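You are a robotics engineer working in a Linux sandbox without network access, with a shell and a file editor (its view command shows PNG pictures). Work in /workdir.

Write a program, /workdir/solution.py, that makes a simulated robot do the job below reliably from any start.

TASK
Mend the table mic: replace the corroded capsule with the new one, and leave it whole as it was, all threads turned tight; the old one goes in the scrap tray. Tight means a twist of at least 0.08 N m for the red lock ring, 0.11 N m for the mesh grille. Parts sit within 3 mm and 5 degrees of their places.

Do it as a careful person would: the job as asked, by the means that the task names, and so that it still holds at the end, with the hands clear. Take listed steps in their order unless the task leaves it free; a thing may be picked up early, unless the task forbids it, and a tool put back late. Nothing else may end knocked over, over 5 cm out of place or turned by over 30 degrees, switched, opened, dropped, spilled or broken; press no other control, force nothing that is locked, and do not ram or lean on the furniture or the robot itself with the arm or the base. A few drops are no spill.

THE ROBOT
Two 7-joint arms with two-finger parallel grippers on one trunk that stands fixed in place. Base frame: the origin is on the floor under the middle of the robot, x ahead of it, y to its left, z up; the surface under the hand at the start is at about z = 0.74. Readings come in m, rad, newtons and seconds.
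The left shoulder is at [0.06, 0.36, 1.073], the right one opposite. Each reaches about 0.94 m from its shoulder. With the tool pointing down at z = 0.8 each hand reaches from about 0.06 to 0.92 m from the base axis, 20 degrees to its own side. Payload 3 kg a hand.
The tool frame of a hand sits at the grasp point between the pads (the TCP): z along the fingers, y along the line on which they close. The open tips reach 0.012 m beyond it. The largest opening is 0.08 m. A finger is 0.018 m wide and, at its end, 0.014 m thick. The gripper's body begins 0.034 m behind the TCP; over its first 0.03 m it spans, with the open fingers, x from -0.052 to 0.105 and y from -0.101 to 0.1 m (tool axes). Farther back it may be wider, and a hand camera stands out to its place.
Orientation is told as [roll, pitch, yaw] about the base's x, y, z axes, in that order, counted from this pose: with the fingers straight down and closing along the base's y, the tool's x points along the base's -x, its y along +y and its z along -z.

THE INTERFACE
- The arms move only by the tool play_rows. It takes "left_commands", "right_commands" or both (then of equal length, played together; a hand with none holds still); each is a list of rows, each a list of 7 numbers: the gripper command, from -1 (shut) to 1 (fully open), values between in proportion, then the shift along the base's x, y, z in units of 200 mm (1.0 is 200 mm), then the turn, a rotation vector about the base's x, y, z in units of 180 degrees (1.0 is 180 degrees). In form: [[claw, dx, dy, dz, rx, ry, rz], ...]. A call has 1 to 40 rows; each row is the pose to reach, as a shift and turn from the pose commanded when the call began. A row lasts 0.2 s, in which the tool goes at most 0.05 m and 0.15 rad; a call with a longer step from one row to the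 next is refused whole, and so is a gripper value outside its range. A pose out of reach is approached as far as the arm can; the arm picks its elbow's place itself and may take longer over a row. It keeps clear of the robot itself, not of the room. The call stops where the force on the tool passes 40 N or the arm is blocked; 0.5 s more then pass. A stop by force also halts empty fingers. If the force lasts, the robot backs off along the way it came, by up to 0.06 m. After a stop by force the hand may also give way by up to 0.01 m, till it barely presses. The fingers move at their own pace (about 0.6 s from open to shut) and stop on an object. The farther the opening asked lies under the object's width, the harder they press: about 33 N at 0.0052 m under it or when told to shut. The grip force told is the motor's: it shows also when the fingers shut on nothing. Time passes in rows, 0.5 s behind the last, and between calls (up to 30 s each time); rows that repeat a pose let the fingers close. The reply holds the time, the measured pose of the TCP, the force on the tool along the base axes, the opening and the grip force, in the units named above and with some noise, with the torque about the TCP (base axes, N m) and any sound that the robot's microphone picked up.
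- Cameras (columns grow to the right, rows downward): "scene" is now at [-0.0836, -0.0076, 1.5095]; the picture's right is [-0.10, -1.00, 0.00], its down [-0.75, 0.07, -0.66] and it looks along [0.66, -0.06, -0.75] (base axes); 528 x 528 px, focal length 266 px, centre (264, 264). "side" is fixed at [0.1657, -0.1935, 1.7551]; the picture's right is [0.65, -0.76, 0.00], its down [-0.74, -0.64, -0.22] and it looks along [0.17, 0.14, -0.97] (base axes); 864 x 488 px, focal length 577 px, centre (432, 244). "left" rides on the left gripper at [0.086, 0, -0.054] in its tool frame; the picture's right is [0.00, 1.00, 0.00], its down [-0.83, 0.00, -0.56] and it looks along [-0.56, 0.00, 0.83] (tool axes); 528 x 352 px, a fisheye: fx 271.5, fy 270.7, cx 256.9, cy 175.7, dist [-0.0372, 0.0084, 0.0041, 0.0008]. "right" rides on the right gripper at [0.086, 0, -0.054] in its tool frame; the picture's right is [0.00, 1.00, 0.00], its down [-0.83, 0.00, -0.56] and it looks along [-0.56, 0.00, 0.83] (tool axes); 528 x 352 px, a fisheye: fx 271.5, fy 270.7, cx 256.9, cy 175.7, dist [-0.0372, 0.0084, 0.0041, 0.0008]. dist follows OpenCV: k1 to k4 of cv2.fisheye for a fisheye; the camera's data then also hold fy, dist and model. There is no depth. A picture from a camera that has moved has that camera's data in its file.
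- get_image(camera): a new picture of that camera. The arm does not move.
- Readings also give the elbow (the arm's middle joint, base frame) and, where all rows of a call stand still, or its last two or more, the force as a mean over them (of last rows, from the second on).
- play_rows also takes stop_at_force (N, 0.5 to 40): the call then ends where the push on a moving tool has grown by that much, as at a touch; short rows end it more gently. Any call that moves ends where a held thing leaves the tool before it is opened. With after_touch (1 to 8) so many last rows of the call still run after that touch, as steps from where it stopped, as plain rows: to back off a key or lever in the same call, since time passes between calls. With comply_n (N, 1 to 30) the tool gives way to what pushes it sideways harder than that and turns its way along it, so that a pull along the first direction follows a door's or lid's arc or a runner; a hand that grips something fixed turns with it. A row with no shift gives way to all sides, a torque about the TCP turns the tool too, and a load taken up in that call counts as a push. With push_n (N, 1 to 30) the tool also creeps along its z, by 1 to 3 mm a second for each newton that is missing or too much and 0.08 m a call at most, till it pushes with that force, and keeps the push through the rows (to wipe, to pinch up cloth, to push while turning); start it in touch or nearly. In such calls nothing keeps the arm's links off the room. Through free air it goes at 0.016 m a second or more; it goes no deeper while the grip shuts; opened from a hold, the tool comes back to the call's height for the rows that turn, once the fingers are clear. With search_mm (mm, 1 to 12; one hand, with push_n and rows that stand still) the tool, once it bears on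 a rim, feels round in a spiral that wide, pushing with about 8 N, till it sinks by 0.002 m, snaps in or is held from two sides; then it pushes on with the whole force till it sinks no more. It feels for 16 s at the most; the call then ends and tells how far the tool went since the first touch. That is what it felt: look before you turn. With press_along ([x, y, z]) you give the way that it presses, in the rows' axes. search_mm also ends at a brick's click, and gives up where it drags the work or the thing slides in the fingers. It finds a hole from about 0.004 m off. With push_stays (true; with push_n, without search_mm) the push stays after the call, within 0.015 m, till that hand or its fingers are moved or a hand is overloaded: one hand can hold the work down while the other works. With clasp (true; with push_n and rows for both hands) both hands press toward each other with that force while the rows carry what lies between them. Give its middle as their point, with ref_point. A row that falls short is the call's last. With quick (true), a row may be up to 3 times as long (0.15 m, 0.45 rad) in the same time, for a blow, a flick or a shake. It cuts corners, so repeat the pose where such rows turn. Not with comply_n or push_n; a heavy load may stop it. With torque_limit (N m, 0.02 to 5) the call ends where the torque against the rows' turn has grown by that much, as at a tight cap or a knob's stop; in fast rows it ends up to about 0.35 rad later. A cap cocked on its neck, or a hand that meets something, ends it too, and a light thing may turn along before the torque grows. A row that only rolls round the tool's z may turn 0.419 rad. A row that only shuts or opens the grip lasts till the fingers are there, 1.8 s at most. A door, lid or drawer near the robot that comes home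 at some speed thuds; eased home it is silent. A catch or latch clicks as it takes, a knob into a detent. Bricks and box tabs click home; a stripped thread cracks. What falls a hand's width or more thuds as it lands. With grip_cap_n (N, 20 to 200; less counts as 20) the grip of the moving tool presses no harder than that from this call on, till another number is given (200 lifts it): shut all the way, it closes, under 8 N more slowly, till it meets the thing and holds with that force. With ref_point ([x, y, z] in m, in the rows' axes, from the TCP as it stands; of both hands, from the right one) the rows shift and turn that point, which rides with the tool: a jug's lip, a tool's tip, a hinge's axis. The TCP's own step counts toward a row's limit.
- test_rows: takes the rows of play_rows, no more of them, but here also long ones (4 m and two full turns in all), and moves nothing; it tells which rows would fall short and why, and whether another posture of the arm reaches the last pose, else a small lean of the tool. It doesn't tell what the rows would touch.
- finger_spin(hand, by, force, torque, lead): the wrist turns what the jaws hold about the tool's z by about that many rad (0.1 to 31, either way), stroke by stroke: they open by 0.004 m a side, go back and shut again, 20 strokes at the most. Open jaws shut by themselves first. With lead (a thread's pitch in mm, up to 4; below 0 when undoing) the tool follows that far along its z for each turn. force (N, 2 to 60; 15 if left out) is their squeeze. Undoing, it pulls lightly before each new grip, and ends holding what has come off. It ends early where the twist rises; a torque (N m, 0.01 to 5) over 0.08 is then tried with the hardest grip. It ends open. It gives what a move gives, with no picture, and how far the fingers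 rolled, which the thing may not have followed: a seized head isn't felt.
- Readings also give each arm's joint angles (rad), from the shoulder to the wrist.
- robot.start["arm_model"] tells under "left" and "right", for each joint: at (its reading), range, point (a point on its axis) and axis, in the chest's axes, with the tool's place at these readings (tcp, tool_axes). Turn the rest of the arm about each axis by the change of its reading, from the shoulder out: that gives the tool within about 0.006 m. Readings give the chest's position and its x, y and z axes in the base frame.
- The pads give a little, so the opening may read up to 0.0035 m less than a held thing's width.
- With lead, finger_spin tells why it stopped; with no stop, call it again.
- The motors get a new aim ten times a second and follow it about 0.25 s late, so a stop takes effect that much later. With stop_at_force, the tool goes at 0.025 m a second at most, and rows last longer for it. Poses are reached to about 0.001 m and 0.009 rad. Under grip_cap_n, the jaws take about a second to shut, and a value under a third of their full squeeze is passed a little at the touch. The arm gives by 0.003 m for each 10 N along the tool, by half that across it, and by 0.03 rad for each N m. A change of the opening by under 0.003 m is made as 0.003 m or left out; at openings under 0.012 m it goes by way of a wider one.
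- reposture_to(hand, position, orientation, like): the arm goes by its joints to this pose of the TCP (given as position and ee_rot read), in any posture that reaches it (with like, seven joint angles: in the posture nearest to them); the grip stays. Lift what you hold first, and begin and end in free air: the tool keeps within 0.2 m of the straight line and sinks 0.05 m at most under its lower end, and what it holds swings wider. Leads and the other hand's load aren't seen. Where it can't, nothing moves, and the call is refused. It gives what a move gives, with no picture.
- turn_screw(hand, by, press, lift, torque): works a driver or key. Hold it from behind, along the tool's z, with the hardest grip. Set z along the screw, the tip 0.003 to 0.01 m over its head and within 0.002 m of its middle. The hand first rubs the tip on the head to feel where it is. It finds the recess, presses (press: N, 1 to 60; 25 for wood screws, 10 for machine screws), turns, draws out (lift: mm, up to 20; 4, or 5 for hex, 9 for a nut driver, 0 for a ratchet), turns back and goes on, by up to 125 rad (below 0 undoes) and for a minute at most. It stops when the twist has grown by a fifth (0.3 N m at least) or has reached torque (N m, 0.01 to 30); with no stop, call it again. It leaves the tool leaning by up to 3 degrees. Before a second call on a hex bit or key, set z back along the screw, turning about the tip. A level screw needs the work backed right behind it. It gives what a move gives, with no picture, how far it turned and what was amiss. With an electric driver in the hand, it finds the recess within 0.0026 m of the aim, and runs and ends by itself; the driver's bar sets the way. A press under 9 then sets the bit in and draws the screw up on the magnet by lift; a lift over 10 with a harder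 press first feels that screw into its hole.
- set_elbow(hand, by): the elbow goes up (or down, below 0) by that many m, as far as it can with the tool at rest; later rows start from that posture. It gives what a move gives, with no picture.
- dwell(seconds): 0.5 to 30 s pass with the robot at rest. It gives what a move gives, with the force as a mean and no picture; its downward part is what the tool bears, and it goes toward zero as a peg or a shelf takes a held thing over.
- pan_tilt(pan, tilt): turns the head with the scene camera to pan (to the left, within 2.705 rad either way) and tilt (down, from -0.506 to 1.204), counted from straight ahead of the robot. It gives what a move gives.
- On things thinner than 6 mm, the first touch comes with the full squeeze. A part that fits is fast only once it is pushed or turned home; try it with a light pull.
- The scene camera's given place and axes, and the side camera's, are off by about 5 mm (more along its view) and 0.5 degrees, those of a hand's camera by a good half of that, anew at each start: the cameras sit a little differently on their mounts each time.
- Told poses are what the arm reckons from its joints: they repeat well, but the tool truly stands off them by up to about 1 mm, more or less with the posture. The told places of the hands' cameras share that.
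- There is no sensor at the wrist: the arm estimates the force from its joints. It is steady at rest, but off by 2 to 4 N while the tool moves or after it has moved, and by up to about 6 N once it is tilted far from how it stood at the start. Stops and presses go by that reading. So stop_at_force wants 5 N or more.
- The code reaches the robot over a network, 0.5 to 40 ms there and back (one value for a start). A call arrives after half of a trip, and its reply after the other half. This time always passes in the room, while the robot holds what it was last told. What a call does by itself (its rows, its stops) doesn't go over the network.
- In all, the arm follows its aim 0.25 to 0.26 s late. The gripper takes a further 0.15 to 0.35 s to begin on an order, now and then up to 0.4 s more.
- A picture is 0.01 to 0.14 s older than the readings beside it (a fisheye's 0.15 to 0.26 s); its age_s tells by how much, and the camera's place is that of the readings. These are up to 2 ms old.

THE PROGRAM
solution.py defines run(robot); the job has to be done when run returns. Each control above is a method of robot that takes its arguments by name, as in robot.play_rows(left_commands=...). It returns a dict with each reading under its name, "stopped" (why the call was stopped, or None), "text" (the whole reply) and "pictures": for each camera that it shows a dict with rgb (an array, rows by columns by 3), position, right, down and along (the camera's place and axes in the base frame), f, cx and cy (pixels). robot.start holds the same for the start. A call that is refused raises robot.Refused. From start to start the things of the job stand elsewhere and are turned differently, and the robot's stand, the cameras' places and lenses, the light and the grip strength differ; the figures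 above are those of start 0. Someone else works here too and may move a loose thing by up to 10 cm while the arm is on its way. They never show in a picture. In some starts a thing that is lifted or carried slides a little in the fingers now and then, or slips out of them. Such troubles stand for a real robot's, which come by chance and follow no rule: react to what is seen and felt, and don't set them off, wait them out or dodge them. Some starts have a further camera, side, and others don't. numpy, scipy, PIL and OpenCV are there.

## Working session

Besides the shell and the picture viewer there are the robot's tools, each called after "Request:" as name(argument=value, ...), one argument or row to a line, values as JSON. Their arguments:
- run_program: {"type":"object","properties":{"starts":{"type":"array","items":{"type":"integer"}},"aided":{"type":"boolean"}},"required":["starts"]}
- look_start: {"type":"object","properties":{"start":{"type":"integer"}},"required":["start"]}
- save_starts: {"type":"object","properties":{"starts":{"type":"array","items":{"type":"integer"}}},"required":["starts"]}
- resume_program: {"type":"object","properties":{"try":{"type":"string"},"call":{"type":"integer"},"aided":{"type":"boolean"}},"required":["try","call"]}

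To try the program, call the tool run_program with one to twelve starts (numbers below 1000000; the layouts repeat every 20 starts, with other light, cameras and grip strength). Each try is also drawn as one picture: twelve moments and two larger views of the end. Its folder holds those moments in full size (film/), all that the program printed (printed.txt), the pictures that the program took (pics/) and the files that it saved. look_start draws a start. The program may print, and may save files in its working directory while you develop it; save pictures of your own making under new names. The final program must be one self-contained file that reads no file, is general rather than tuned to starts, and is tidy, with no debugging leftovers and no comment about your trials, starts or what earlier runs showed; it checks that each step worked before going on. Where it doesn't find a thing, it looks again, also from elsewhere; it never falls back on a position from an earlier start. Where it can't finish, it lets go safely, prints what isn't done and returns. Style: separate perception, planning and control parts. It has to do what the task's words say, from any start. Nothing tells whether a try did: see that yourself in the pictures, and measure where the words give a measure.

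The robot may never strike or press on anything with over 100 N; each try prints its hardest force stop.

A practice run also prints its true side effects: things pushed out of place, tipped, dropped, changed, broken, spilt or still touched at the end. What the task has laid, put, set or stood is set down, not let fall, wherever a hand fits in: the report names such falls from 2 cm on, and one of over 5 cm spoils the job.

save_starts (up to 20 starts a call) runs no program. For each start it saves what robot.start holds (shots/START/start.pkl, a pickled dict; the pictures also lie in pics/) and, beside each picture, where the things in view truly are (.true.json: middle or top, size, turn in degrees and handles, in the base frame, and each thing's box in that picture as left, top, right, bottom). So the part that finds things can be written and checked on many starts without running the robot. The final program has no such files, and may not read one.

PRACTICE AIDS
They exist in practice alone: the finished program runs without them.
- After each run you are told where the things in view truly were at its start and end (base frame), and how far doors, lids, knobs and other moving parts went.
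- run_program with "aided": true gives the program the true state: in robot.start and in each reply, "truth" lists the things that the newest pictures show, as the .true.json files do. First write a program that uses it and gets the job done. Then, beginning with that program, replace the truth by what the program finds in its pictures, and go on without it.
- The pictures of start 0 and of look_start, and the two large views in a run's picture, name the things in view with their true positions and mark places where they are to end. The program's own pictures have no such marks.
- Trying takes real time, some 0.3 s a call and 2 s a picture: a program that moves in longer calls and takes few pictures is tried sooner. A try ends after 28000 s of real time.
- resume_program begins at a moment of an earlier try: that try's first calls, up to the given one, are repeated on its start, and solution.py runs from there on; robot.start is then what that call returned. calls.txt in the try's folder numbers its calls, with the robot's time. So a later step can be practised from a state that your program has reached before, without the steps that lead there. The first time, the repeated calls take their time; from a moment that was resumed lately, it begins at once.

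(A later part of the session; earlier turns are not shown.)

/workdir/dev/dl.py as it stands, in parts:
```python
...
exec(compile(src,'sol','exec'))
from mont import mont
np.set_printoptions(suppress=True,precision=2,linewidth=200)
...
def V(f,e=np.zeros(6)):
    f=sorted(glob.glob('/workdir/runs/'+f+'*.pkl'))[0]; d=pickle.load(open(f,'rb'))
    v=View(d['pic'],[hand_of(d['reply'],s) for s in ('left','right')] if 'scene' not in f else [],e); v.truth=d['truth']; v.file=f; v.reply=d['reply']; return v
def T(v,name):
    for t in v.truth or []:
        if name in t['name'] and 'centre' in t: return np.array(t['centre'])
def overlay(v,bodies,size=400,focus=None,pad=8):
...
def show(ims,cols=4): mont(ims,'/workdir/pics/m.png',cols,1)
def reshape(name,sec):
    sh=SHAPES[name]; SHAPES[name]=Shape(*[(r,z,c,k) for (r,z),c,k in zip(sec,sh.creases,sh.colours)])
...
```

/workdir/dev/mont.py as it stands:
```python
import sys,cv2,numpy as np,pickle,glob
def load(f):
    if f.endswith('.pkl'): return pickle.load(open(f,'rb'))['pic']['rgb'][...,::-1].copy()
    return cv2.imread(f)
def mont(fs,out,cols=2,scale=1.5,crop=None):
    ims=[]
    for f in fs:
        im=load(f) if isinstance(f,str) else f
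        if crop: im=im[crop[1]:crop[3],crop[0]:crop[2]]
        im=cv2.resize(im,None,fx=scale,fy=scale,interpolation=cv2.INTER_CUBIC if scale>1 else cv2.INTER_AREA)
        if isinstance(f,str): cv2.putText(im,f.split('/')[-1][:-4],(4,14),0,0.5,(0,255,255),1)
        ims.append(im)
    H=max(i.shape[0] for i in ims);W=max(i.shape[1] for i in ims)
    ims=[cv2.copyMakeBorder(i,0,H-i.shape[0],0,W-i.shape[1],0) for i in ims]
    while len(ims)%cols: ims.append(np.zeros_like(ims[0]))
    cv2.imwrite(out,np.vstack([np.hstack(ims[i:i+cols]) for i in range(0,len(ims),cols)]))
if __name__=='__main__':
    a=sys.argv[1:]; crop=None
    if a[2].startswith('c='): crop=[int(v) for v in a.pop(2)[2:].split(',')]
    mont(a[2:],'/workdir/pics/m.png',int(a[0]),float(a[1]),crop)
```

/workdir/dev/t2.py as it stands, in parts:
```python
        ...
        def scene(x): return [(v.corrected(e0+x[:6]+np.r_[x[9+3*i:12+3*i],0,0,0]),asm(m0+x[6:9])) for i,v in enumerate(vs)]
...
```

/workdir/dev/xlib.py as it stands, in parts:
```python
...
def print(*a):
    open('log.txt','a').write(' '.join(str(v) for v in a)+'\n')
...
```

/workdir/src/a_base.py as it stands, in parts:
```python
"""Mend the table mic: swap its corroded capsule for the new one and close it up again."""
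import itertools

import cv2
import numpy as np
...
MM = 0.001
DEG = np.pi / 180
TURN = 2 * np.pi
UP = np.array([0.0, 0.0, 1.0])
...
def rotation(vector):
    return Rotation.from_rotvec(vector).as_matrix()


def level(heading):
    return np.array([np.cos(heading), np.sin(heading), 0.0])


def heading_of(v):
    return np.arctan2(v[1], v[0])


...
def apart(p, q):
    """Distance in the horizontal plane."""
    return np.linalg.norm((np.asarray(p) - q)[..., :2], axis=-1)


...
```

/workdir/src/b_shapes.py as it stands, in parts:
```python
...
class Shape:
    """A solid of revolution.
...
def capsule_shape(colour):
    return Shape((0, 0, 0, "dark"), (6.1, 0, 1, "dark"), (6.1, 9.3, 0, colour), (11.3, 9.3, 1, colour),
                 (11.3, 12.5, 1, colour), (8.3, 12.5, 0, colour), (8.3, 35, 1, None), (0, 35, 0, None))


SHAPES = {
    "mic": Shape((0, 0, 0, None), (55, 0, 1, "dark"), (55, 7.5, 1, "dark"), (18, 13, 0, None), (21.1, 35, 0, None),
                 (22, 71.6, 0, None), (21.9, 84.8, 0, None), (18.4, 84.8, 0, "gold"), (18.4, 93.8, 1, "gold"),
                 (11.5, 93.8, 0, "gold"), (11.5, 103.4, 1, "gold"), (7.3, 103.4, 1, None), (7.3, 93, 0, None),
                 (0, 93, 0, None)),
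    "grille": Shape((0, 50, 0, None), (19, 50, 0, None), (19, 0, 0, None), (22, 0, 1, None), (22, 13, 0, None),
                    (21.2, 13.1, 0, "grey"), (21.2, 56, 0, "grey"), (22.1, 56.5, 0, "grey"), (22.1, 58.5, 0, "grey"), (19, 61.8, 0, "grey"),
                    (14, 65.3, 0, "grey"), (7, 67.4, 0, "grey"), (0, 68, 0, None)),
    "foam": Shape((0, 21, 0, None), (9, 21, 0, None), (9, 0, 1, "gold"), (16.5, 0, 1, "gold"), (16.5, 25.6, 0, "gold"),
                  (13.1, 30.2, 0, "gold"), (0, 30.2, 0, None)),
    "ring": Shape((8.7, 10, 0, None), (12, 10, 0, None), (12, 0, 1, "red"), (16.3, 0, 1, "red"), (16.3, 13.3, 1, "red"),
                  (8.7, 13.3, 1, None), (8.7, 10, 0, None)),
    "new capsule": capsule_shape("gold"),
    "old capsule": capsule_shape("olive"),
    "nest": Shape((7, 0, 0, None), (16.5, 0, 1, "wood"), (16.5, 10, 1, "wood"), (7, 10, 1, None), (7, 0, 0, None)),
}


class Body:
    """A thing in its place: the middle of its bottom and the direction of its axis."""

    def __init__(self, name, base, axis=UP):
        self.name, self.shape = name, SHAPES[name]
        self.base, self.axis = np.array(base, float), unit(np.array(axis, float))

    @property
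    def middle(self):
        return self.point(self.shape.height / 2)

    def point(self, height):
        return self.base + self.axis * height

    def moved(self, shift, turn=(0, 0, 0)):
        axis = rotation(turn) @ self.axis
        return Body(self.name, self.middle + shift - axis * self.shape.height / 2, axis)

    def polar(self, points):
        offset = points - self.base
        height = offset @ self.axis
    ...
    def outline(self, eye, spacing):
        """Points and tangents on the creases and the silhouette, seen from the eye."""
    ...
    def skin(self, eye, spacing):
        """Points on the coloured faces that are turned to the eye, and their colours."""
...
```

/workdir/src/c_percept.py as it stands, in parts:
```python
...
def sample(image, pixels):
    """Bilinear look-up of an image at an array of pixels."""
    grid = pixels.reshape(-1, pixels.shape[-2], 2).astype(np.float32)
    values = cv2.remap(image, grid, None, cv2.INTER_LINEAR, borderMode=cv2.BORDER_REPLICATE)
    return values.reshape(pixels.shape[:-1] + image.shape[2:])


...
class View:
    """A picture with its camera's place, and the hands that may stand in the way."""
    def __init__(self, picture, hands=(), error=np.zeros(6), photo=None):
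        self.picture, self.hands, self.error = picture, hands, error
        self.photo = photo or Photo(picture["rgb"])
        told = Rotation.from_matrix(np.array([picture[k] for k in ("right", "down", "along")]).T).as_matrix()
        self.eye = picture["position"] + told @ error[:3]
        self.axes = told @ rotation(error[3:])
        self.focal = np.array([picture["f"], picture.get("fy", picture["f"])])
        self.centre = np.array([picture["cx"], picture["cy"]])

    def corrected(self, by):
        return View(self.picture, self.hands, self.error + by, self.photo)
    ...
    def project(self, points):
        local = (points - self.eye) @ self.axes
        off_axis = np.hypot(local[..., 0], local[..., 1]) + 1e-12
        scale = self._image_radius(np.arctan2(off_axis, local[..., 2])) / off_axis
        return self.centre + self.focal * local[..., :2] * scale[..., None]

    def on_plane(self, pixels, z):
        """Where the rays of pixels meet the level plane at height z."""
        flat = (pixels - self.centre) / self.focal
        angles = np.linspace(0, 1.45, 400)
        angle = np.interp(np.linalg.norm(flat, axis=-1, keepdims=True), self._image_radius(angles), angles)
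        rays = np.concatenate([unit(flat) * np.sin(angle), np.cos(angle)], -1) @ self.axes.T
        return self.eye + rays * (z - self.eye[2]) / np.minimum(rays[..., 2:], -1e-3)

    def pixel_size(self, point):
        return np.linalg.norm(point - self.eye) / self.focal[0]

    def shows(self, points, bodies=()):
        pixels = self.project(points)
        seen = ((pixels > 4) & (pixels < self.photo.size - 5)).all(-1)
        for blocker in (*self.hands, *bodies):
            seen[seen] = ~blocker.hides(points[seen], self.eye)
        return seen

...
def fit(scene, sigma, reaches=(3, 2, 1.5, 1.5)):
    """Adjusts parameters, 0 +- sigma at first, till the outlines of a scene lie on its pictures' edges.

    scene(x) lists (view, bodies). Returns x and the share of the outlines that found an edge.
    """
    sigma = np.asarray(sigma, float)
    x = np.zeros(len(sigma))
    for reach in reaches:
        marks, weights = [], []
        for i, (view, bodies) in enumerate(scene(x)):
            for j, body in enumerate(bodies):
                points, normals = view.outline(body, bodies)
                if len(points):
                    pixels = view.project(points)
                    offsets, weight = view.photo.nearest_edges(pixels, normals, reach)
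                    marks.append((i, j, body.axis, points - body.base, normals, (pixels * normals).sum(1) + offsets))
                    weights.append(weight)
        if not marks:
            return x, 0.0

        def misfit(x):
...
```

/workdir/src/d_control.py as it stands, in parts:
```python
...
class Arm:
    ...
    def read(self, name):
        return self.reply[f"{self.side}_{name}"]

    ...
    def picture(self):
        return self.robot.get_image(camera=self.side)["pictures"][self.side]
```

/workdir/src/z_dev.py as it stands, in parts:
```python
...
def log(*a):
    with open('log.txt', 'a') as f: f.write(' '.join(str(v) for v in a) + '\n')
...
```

View /workdir/pics/m.png

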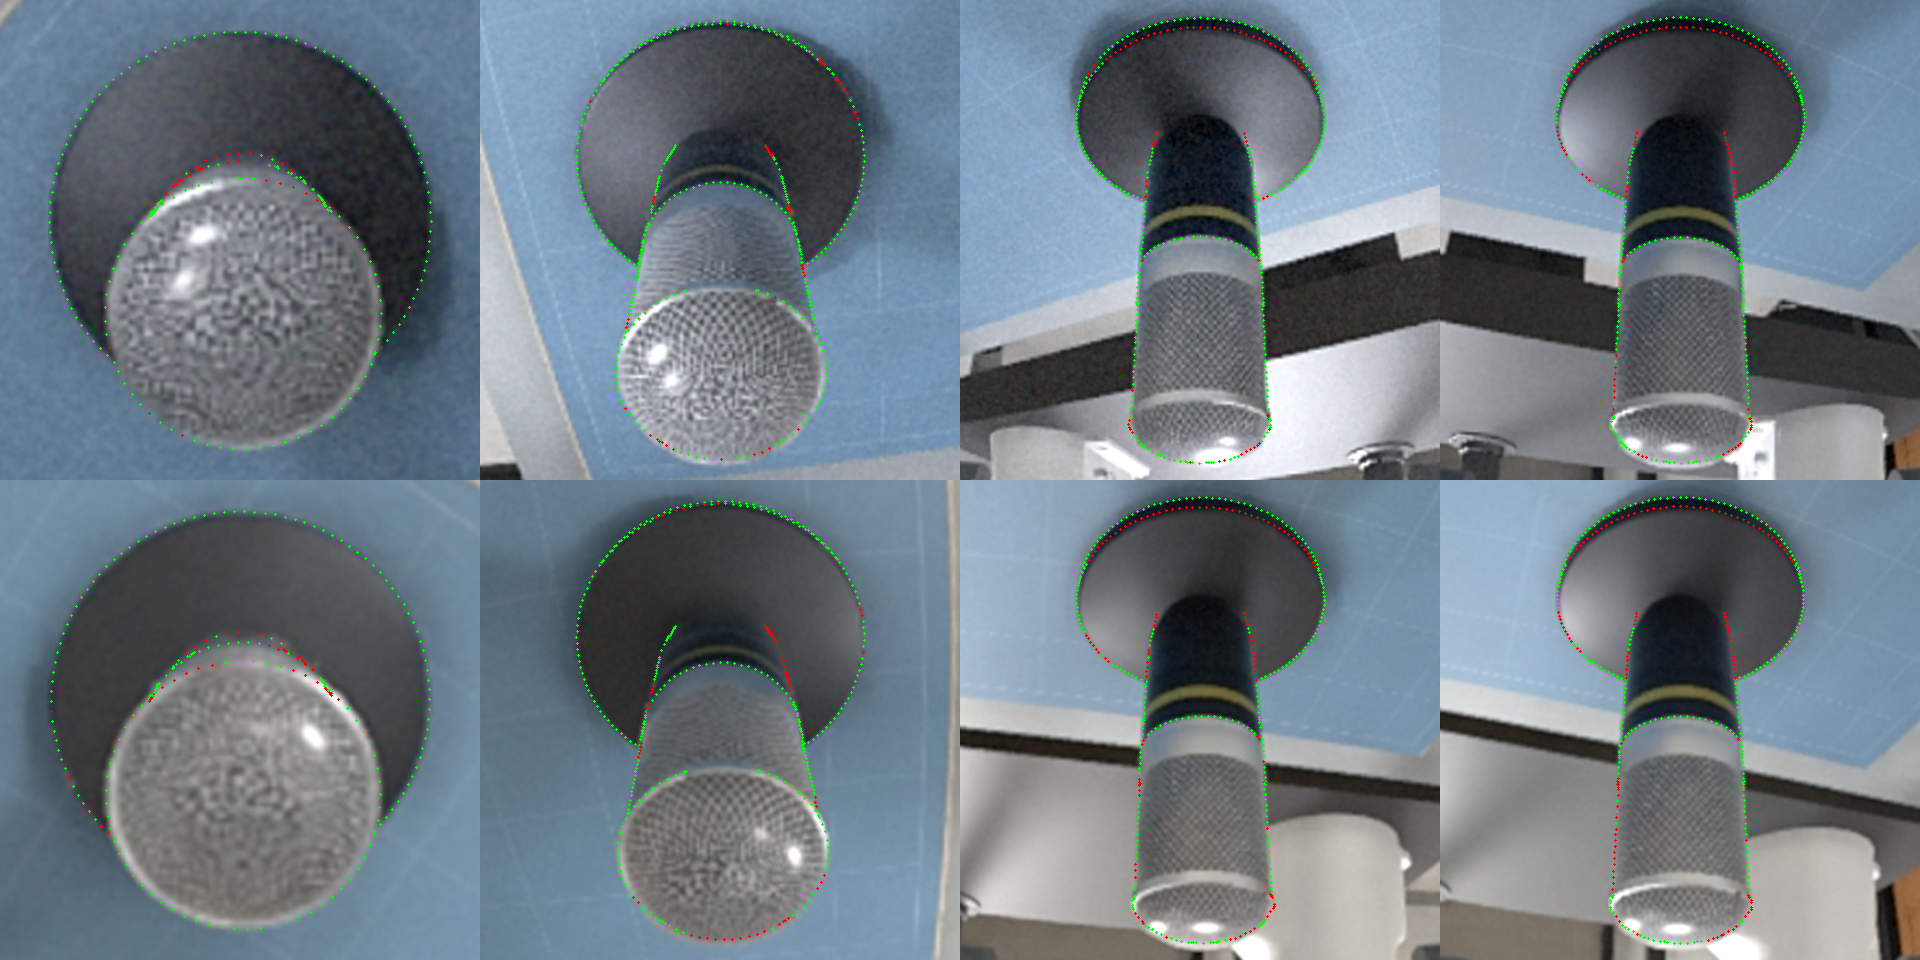

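```bash
cd /workdir/src; python3 - <<'EOF'
s=open('b_shapes.py').read()
a=s.index('SHAPES = {'); b=s.index('class Body:')
s=s[:a]+'''SHAPES = {
    "mic": Shape((0, 0, 0, None), (55, 0, 1, "dark"), (55, 7.2, 0, "dark"), (18, 13, 0, None), (21, 35, 0, None),
                 (21.7, 71.6, 0, None), (22, 84.7, 0, None), (18.4, 84.7, 0, "gold"), (18.4, 93.8, 1, "gold"),
                 (11.5, 93.8, 0, "gold"), (11.5, 103.4, 1, "gold"), (7.3, 103.4, 1, None), (7.3, 93, 0, None),
                 (0, 93, 0, None)),
    "grille": Shape((0, 56, 0, None), (19, 56, 0, None), (19, 0, 0, None), (22, 0, 1, None), (22, 13, 0, None),
                    (21.5, 13.1, 0, "grey"), (21.5, 56.3, 0, "grey"), (22.2, 57.5, 0, "grey"), (22.2, 58.4, 0, "grey"),
                    (19, 62.6, 0, "grey"), (14, 65.8, 0, "grey"), (7, 67.9, 0, "grey"), (0, 68.5, 0, None)),
    "foam": Shape((0, 21, 0, None), (9, 21, 0, None), (9, 0, 1, "gold"), (16.5, 0, 1, "gold"),
                  (16.5, 25.6, 0, "gold"), (13.1, 30.2, 0, "gold"), (0, 30.2, 0, None)),
    "ring": Shape((8.7, 10, 0, None), (12, 10, 0, None), (12, 0, 1, "red"), (16.3, 0, 1, "red"),
                  (16.3, 13.3, 1, "red"), (8.7, 13.3, 1, None), (8.7, 10, 0, None)),
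    "new capsule": capsule_shape("gold"),
    "old capsule": capsule_shape("olive"),
    "nest": Shape((7, 0, 0, None), (16.5, 0, 1, "wood"), (16.5, 10, 1, "wood"), (7, 10, 1, None), (7, 0, 0, None)),
}

# colour: what a thing is looked for by. seat: the height of its bottom on the mic. loose: how much higher it
# rests before it is screwed or pressed home. free: the fingers stay above this height of it. width: where held.
Part = namedtuple("Part", "colour seat loose free width lying_slope")
PARTS = {
    "grille": Part("grey", 84.7 * MM, 3 * MM, 36 * MM, 43 * MM, 0),
    "foam": Part("gold", 109.3 * MM, 0, 8 * MM, 32.5 * MM, 0),
    "ring": Part("red", 96 * MM, 3 * MM, 2 * MM, 31.5 * MM, 0),
    "old capsule": Part("olive", 94.1 * MM, 1.3 * MM, 14.5 * MM, 16.4 * MM, -7.6 * DEG),
    "new capsule": Part("gold", 94.1 * MM, 1.3 * MM, 14.5 * MM, 16.4 * MM, -7.6 * DEG),
}


'''+s[b:]
s=s.replace('''    def point(self, height):''','''    @property
    def lowest(self):
        radius, height = self.shape.section.T
        return self.base[2] + (height * self.axis[2] - radius * np.hypot(*self.axis[:2])).min()

    def point(self, height):''')
s+='''class Slab:
    """A level rectangle: its middle, the heading of its short sides, and its half sizes."""

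    def __init__(self, centre, heading, half):
        self.centre, self.heading, self.half = np.array(centre, float), heading, np.array(half)
        self.axes = rotation(UP * heading)[:, :2]

    def local(self, points):
        return (points - self.centre) @ self.axes

    def margin(self, points):
        """How far inside the edge points are; negative outside."""
        return (self.half - np.abs(self.local(points))).min(-1)

    def grid(self, step, margin):
        x, y = (np.linspace(-h, h, int(2 * h / step) + 1) for h in self.half - margin)
        return self.centre + np.array(list(itertools.product(x, y))) @ self.axes.T


class Bench:
    """What is known of the table top."""

    BOARD_THICKNESS = 9 * MM
    TRAY_HALF, TRAY_RIM, TRAY_FLOOR = np.array([40, 50]) * MM, 22 * MM, 4 * MM

    def __init__(self, board):
        self.board, self.tray, self.mic = board, None, None
        self.mounted = ["old capsule", "ring", "foam", "grille"]
        self.loose = {}

    def ground(self, point):
        """The height of what a thing at this point rests on."""
        if self.tray and self.tray.margin(point) > 0:
            return self.board.centre[2] + self.TRAY_FLOOR
        return self.board.centre[2] - self.BOARD_THICKNESS * (self.board.margin(point) < 0)

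    def before_leaflet(self, points):
        """How far points are in front of the slanted leaflet that stands behind the board."""
        height = points[..., 2] - self.board.centre[2]
        ahead = self.board.half[0] + 0.035 + 0.5 * height - self.board.local(points)[..., 0]
        return np.maximum(0.9 * ahead, height - 0.27)

    def seated(self, name, raised=0.0):
        return Body(name, self.mic + UP * (PARTS[name].seat + raised))

    def stack(self, mic=None):
        """The mic and what shows of the parts on it."""
        mic = self.mic if mic is None else mic
        names = ["grille"] if "grille" in self.mounted else self.mounted
        return [Body("mic", mic)] + [Body(name, mic + UP * PARTS[name].seat) for name in names]

    def bodies(self, but=None):
        return ([] if self.mic is None else self.stack()) + [b for b in self.loose.values() if b.name != but]


'''
open('b_shapes.py','w').write(s)
s=open('a_base.py').read()
s=s.replace("import itertools\n","import itertools\nfrom collections import namedtuple\n")
open('a_base.py','w').write(s)
EOF
cat > c_qfind.py <<'EOF'
def square(reach, step):
    """Level shifts on a square grid."""
    ticks = step * np.arange(-round(reach / step), round(reach / step) + 1)
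    return np.array([(x, y, 0.0) for x in ticks for y in ticks])


def top_view(view, colour, centre, reach, cell):
    """A colour map laid onto the level plane through centre; returns it and its cells' places."""
    ticks = np.arange(-reach, reach, cell)
    places = centre + np.stack([*np.meshgrid(ticks, ticks), np.zeros((len(ticks),) * 2)], -1)
    pixels = view.project(places)
    inside = ((pixels > 0) & (pixels < view.photo.size - 1)).all(-1)
    return sample(view.photo.colours[colour], pixels) * inside, places


def patches(mask, smallest):
    """The connected patches of a mask, largest first, as masks."""
    _, labels, stats, _ = cv2.connectedComponentsWithStats(mask.astype(np.uint8))
    areas = stats[1:, cv2.CC_STAT_AREA]
    return [labels == i + 1 for i in np.argsort(-areas)[:8] if areas[i] >= smallest]


def find_slabs(view, colour, centre, reach, cell):
    """The rectangles that coloured patches cover on a level plane, largest first."""
    share, places = top_view(view, colour, centre, reach, cell)
    mask = cv2.morphologyEx((share > 0.5).astype(np.uint8), cv2.MORPH_OPEN, np.ones((3, 3)))
    for patch in patches(mask, (0.04 / cell) ** 2):
        (x, y), size, angle = cv2.minAreaRect(places[patch][:, :2].astype(np.float32))
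        heading = angle * DEG + (size[0] > size[1]) * np.pi / 2
        if patch.sum() * cell ** 2 > 0.55 * size[0] * size[1]:
            yield Slab([x, y, centre[2]], (heading + np.pi / 2) % np.pi - np.pi / 2, np.sort(size) / 2)


def find_board(view, height):
    slabs = find_slabs(view, "blue", np.array([0.55, 0.0, height]), 0.75, 3 * MM)
    return next((slab for slab in slabs if 0.12 < slab.half[0] < 0.2 and 0.24 < slab.half[1] < 0.36), None)


def find_tray(view, bench):
    for slab in find_slabs(view, "red", bench.board.centre + UP * bench.TRAY_RIM * 0.7, 0.45, 1.5 * MM):
        surplus = slab.half - bench.TRAY_HALF
        if (surplus > -4 * MM).all() and (surplus < 10 * MM).all() and bench.board.margin(slab.centre) > -0.12:
            return Slab(slab.centre, slab.heading, bench.TRAY_HALF)
    return None


def find_mic(view, bench, others=()):
    """The middle of the mic's foot, a dark disc on the blue board, or None."""
    cell = 2.5 * MM
    dark, places = top_view(view, "dark", bench.board.centre, 0.42, cell)
    blue, _ = top_view(view, "blue", bench.board.centre, 0.42, cell)
    radius = np.hypot(*np.mgrid[-28:29, -28:29]) * cell
    disc, rim = (radius < 0.053) & (radius > 0.03), (radius > 0.058) & (radius < 0.07)
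    merit = cv2.filter2D(dark, -1, disc / disc.sum()) * cv2.filter2D(blue, -1, rim / rim.sum())
    merit *= bench.board.margin(places) > -0.02
    guesses = [places.reshape(-1, 3)[merit.argmax()]] + ([] if bench.mic is None else [bench.mic])
    rated = []
    for guess in guesses:
        shifts = square(12 * MM, 1.3 * view.pixel_size(guess))
        likeness = view.likeness(bench.stack(guess), shifts, others)
        rated.append((likeness.max(), guess + shifts[likeness.argmax()]))
    likeness, guess = max(rated, key=lambda pair: pair[0])
    x, share = fit(lambda x: [(view, bench.stack(guess + x), others)], [3 * MM, 3 * MM, view.height_doubt])
    NOTE("mic", likeness, share, x)
    return guess + x if likeness > 0.2 and share > 0.45 else None


def resting_axes(name):
    """The ways in which a thing can rest on a level top."""
    if name not in PARTS:
        return [UP]
    slope = PARTS[name].lying_slope
    lying = [level(heading) * np.cos(slope) + UP * np.sin(slope) for heading in np.arange(0, TURN, 12 * DEG)]
    return [UP] + ([] if name == "grille" else [-UP]) + lying


def coloured_spots(view, bench, name, colour):
    """Pixels in the middle of patches of a colour that no known thing accounts for."""
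    mask = cv2.morphologyEx((view.photo.colours[colour] > 0.5).astype(np.uint8), cv2.MORPH_OPEN, np.ones((3, 3)))
    rows, columns = np.nonzero(mask)
    places = view.on_plane(np.stack([columns, rows], 1), bench.board.centre[2])
    keep = bench.board.margin(places) > (0.004 if colour == "grey" else -0.2)
    keep &= bench.before_leaflet(places) > -0.01
    if bench.tray and colour == "red":
        keep &= bench.tray.margin(view.on_plane(np.stack([columns, rows], 1), bench.tray.centre[2])) < -0.008
    keep[keep] = view.shows(places[keep], bench.bodies(but=name))
    mask[rows[~keep], columns[~keep]] = 0
    spots = []
    for patch in patches(mask, 12):
        spot = np.argwhere(patch).mean(0)[::-1]
        area = patch.sum() * view.pixel_size(view.on_plane(spot, bench.board.centre[2])) ** 2
        size = area / (2 * SHAPES[name].radius * SHAPES[name].height)
        if 0.12 < size < 5:
            spots.append((abs(np.log(size)), spot))
    return [spot for _, spot in sorted(spots, key=lambda pair: pair[0])[:3]]


def refine(view, body, others):
    """Fits a resting thing closely to the picture; returns it with its likeness and the share of edges found."""
    lying = abs(body.axis[2]) < 0.5
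    turns = np.array([UP, np.cross(UP, body.axis)]) if lying else np.zeros((2, 3))

    def moved(x):
        return body.moved(x[:3], x[3:] @ turns)

    x, share = fit(lambda x: [(view, [moved(x)], others)], [3 * MM, 3 * MM, view.height_doubt / 3, 0.15, 0.01])
    return moved(x), view.likeness([moved(x)], np.zeros((1, 3)), others)[0], share


def find_thing(view, bench, name):
    """A loose thing that rests on the board or the table, or None."""
    colour = PARTS[name].colour if name in PARTS else "wood"
    others = bench.bodies(but=name)
    guesses = [bench.loose[name]] if name in bench.loose else []
    for spot in coloured_spots(view, bench, name, colour):
        place = view.on_plane(spot, bench.board.centre[2] + 0.01)
        for axis in resting_axes(name):
            body = Body(name, place, axis)
            body = body.moved(UP * (bench.ground(place) - body.lowest))
            points, colours = body.skin(view.eye, body.shape.radius / 4)
            if (colours == colour).any():
                middle = points[colours == colour].mean(0)
                guesses.append(body.moved(view.on_plane(spot, middle[2]) - middle))
    rated = []
    for body in guesses:
        shifts = square(0.45 * body.shape.radius, max(1.3 * view.pixel_size(body.middle), body.shape.radius / 18))
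        near = [other for other in others if apart(other.middle, body.middle) < 0.2]
        likeness = view.likeness([body], shifts, near)
        rated.append((likeness.max(), body.moved(shifts[likeness.argmax()])))
    fitted = [refine(view, body, others) for _, body in sorted(rated, key=lambda pair: -pair[0])[:4]]
    if not fitted:
        return None
    body, likeness, share = max(fitted, key=lambda entry: entry[1] * entry[2])
    NOTE(name, likeness, share, [(round(float(l * s), 2), b.axis.round(1).tolist()) for b, l, s in fitted])
    return body if likeness > 0.2 and share > 0.5 else None


EOF
python3 - <<'EOF'
s=open('/workdir/src/c_percept.py').read()
s=s.replace("scene(x) lists (view, bodies). Returns","scene(x) lists (view, bodies to fit, other bodies in the way).\n    Returns")
s=s.replace("for i, (view, bodies) in enumerate(scene(x)):","for i, (view, bodies, others) in enumerate(scene(x)):").replace("points, normals = view.outline(body, bodies)\n","points, normals = view.outline(body, [*bodies, *others])\n")
s=s.replace('''        self.centre = np.array([picture["cx"], picture["cy"]])
''','''        self.centre = np.array([picture["cx"], picture["cy"]])
        self.height_doubt = 0.5 * MM if error.any() else 5 * MM
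''')
open('/workdir/src/c_percept.py','w').write(s)
EOF
cd ../dev; sed -i 's/^from mont import mont/from mont import mont\nNOTES=[]\ndef NOTE(*a): NOTES.append(a)/' dl.py; cat > t3.py <<'EOF'
from dl import *
import time
for i in range(20):
    d=pickle.load(open(f'../shots/{i}/start.pkl','rb')); v=View(d['pictures']['scene']); b=find_board(v,0.75)
    t=[t for t in json.load(open(glob.glob(f'../shots/{i}/pics/*scene.true.json')[0]))['things'] if 'board' in t['name']]
    print(i,b and ((b.centre-t[0]['centre'])[:2]*1000 if t else 0,round(b.heading/DEG,1),b.half*1000),end='; ')
print({d['pictures'][k].get('model') for k in ('left','right')})
ims=[]
for st in (100,101,103,107,114):
  for side,ks in (('left',(1,3)),('right',(7,13))):
    c=np.load(f'cal_{st}_{side}.npy'); B=None
    for k in ks:
        t0=time.time(); v=V(f'014_start{st}/x{k:03d}',c[:6]); NOTES.clear()
        if B is None:
            B=Bench(find_board(v,c[8])); B.mic=find_mic(v,B); B.tray=find_tray(v,B)
            print(st,side,'board',(B.board.centre-T(v,'board'))*1000,B.board.half*1000,'mic',(B.mic-c[6:])*1000,'tray',B.tray and (B.tray.centre-T(v,'tray'))*1000)
        B.loose={}
        for n in ('nest','new capsule'):
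            b=find_thing(v,B,n)
            if b: B.loose[n]=b
        b=B.loose.get('new capsule')
        print('   ',k,b and (b.middle-T(v,'new'))*1000,b and round(heading_of(b.axis)/DEG),[(n[0],round(n[1],2),round(n[2],2)) for n in NOTES],'%.1fs'%(time.time()-t0))
        if B.loose: ims.append(overlay(v,list(B.loose.values()),380,focus=b,pad=22))
show(ims,5)
EOF
python3 t3.py | sed 's/np.float..//g; s/array//g'
```

```text
0 (([-2.5,  4. ]), 0.0, ([151.5, 288. ])); 1 (0, 0.0, ([151.5, 285. ])); 2 (([ 3.5, -5. ]), 0.0, ([148.5, 285. ])); 3 (([21.92, -4.47]), 0.4, ([153.78, 291.13])); 4 (([ 2., -8.]), 0.0, ([150., 285.])); 5 (([ 5.5, 16. ]), 0.0, ([148.5, 282. ])); 6 (([ 2.87, -5.02]), -0.6, ([150.94, 284.44])); 7 (([1.96, 5.95]), 0.6, ([153. , 288.6])); 8 (([17., -1.]), 0.0, ([153., 288.])); 9 (([ 9.5, -1.5]), 0.0, ([151.5, 283.5])); 10 (([ 3. , -3.5]), 0.0, ([150. , 283.5])); 11 (([15.17,  5.6 ]), -0.3, ([149.85, 286.55])); 12 (([ 2., 15.]), 0.0, ([153., 291.])); 13 (0, 0.5, ([154.43, 290.67])); 14 (([-2.5, -2. ]), 0.0, ([151.5, 288. ])); 15 (([-5.5, -4.5]), 0.0, ([151.5, 286.5])); 16 (([9. , 3.5]), 0.0, ([153. , 286.5])); 17 (0, 0.0, ([153. , 286.5])); 18 (([5., 9.]), 0.0, ([153., 288.])); 19 (([ 9., 13.]), 0.0, ([153., 288.])); {'fisheye'}
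100 left board [ 0.5   1.   -0.86] [151.5 288. ] mic [-0.08 -0.23 -0.06] tray [0.75 1.75 4.54]
    1 [ 1.68  1.33 -0.32] 146 [('mic', (0.56), (0.9)), ('nest', (0.72), (0.91)), ('new capsule', (0.35), (0.64))] 0.3s
    3 [ 1.61  0.33 -0.32] 146 [('nest', (0.67), (0.89)), ('new capsule', (0.41), (0.69))] 0.2s
100 right board [ 0.5   1.   -0.77] [151.5 288. ] mic [-0.23 -0.02  0.03] tray [1.5  0.25 4.63]
    7 [ 0.18 -2.34 -0.23] 148 [('mic', (0.52), (0.84)), ('nest', (0.67), (0.82)), ('new capsule', (0.3), (0.68))] 0.3s
    13 [ 0.89 -1.22 -0.23] 145 [('nest', (0.71), (0.9)), ('new capsule', (0.34), (0.66))] 0.2s
101 left board [-2.   -0.   -0.94] [153. 288.] mic [-0.53  0.14 -0.1 ] tray [-0.25  0.75  4.46]
    1 [-2.36  0.05 -0.4 ] -22 [('mic', (0.53), (0.82)), ('nest', (0.72), (0.95)), ('new capsule', (0.33), (0.64))] 0.3s
    3 [-2.52 -0.21 -0.41] -21 [('nest', (0.69), (0.89)), ('new capsule', (0.37), (0.71))] 0.2s
101 right board [ 0.97  0.96 -1.3 ] [152.11 288.15] mic [-0.04 -0.19 -0.06] tray [2.69 1.63 4.1 ]
    7 [-1.07 -0.09 -0.75] -22 [('mic', (0.55), (0.89)), ('nest', (0.72), (0.86)), ('new capsule', (0.33), (0.56))] 0.3s
    13 [-0.23  1.27 -0.76] -18 [('nest', (0.74), (0.92)), ('new capsule', (0.5), (0.8))] 0.2s
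103 left board [-1.   2.5 -1. ] [153.  286.5] mic [-0.07 -0.58 -0.09] tray [-0.87  2.38  4.4 ]
    1 [ 0.67  1.93 -0.46] -60 [('mic', (0.55), (0.88)), ('nest', (0.77), (0.93)), ('new capsule', (0.3), (0.84))] 0.3s
    3 [ 0.72  2.19 -0.46] -59 [('nest', (0.72), (0.91)), ('new capsule', (0.42), (0.86))] 0.2s
103 right board [ 2.28 -0.05 -1.75] [151.97 289.19] mic [ 0.04  0.01 -0.08] tray [ 4.03 -0.8   3.65]
    7 [ 0.43 -0.69 -1.21] -64 [('mic', (0.53), (0.84)), ('nest', (0.74), (0.89)), ('new capsule', (0.31), (0.84))] 0.3s
    13 [ 0.88 -0.26 -1.21] -59 [('nest', (0.8), (0.91)), ('new capsule', (0.49), (0.92))] 0.2s
107 left board [ 0.5  -0.   -1.53] [151.5 288. ] mic [ 0.15  0.11 -0.04] tray [1.5  1.5  3.87]
    1 [ 0.03 -0.46 -0.99] 176 [('mic', (0.5), (0.86)), ('nest', (0.68), (0.88)), ('new capsule', (0.27), (0.54))] 0.3s
    3 [ 1.41  0.18 -0.99] 169 [('nest', (0.67), (0.93)), ('new capsule', (0.41), (0.68))] 0.2s
107 right board [ 0.5  -0.   -0.98] [151.5 288. ] mic [-0.47 -0.47 -0.06] tray [ 2.21 -0.48  4.42]
    7 [-0.16 -2.51 -0.44] 170 [('mic', (0.53), (0.86)), ('nest', (0.68), (0.86)), ('new capsule', (0.34), (0.52))] 0.3s
    13 [ 0.45 -0.58 -0.45] 167 [('nest', (0.8), (0.93)), ('new capsule', (0.44), (0.62))] 0.2s
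114 left board [ 0.5   1.   -1.07] [151.5 288. ] mic [0.07 0.1  0.04] tray [0.1  1.19 4.33]
    1 [-0.44  2.4  -0.53] -83 [('mic', (0.55), (0.95)), ('nest', (0.72), (0.83)), ('new capsule', (0.3), (0.76))] 0.3s
    3 [ 1.57  0.65 -0.54] -81 [('nest', (0.64), (0.9)), ('new capsule', (0.37), (0.72))] 0.2s
114 right board [ 0.5  2.5 -1.5] [151.5 289.5] mic [-0.1   0.64 -0.01] tray [1.5 2.5 3.9]
    7 [-2.58  1.63 -0.96] -82 [('mic', (0.55), (0.92)), ('nest', (0.68), (0.93)), ('new capsule', (0.29), (0.8))] 0.3s
    13 [-0.25  0.2  -0.95] -82 [('nest', (0.59), (0.96)), ('new capsule', (0.44), (0.78))] 0.2s
```

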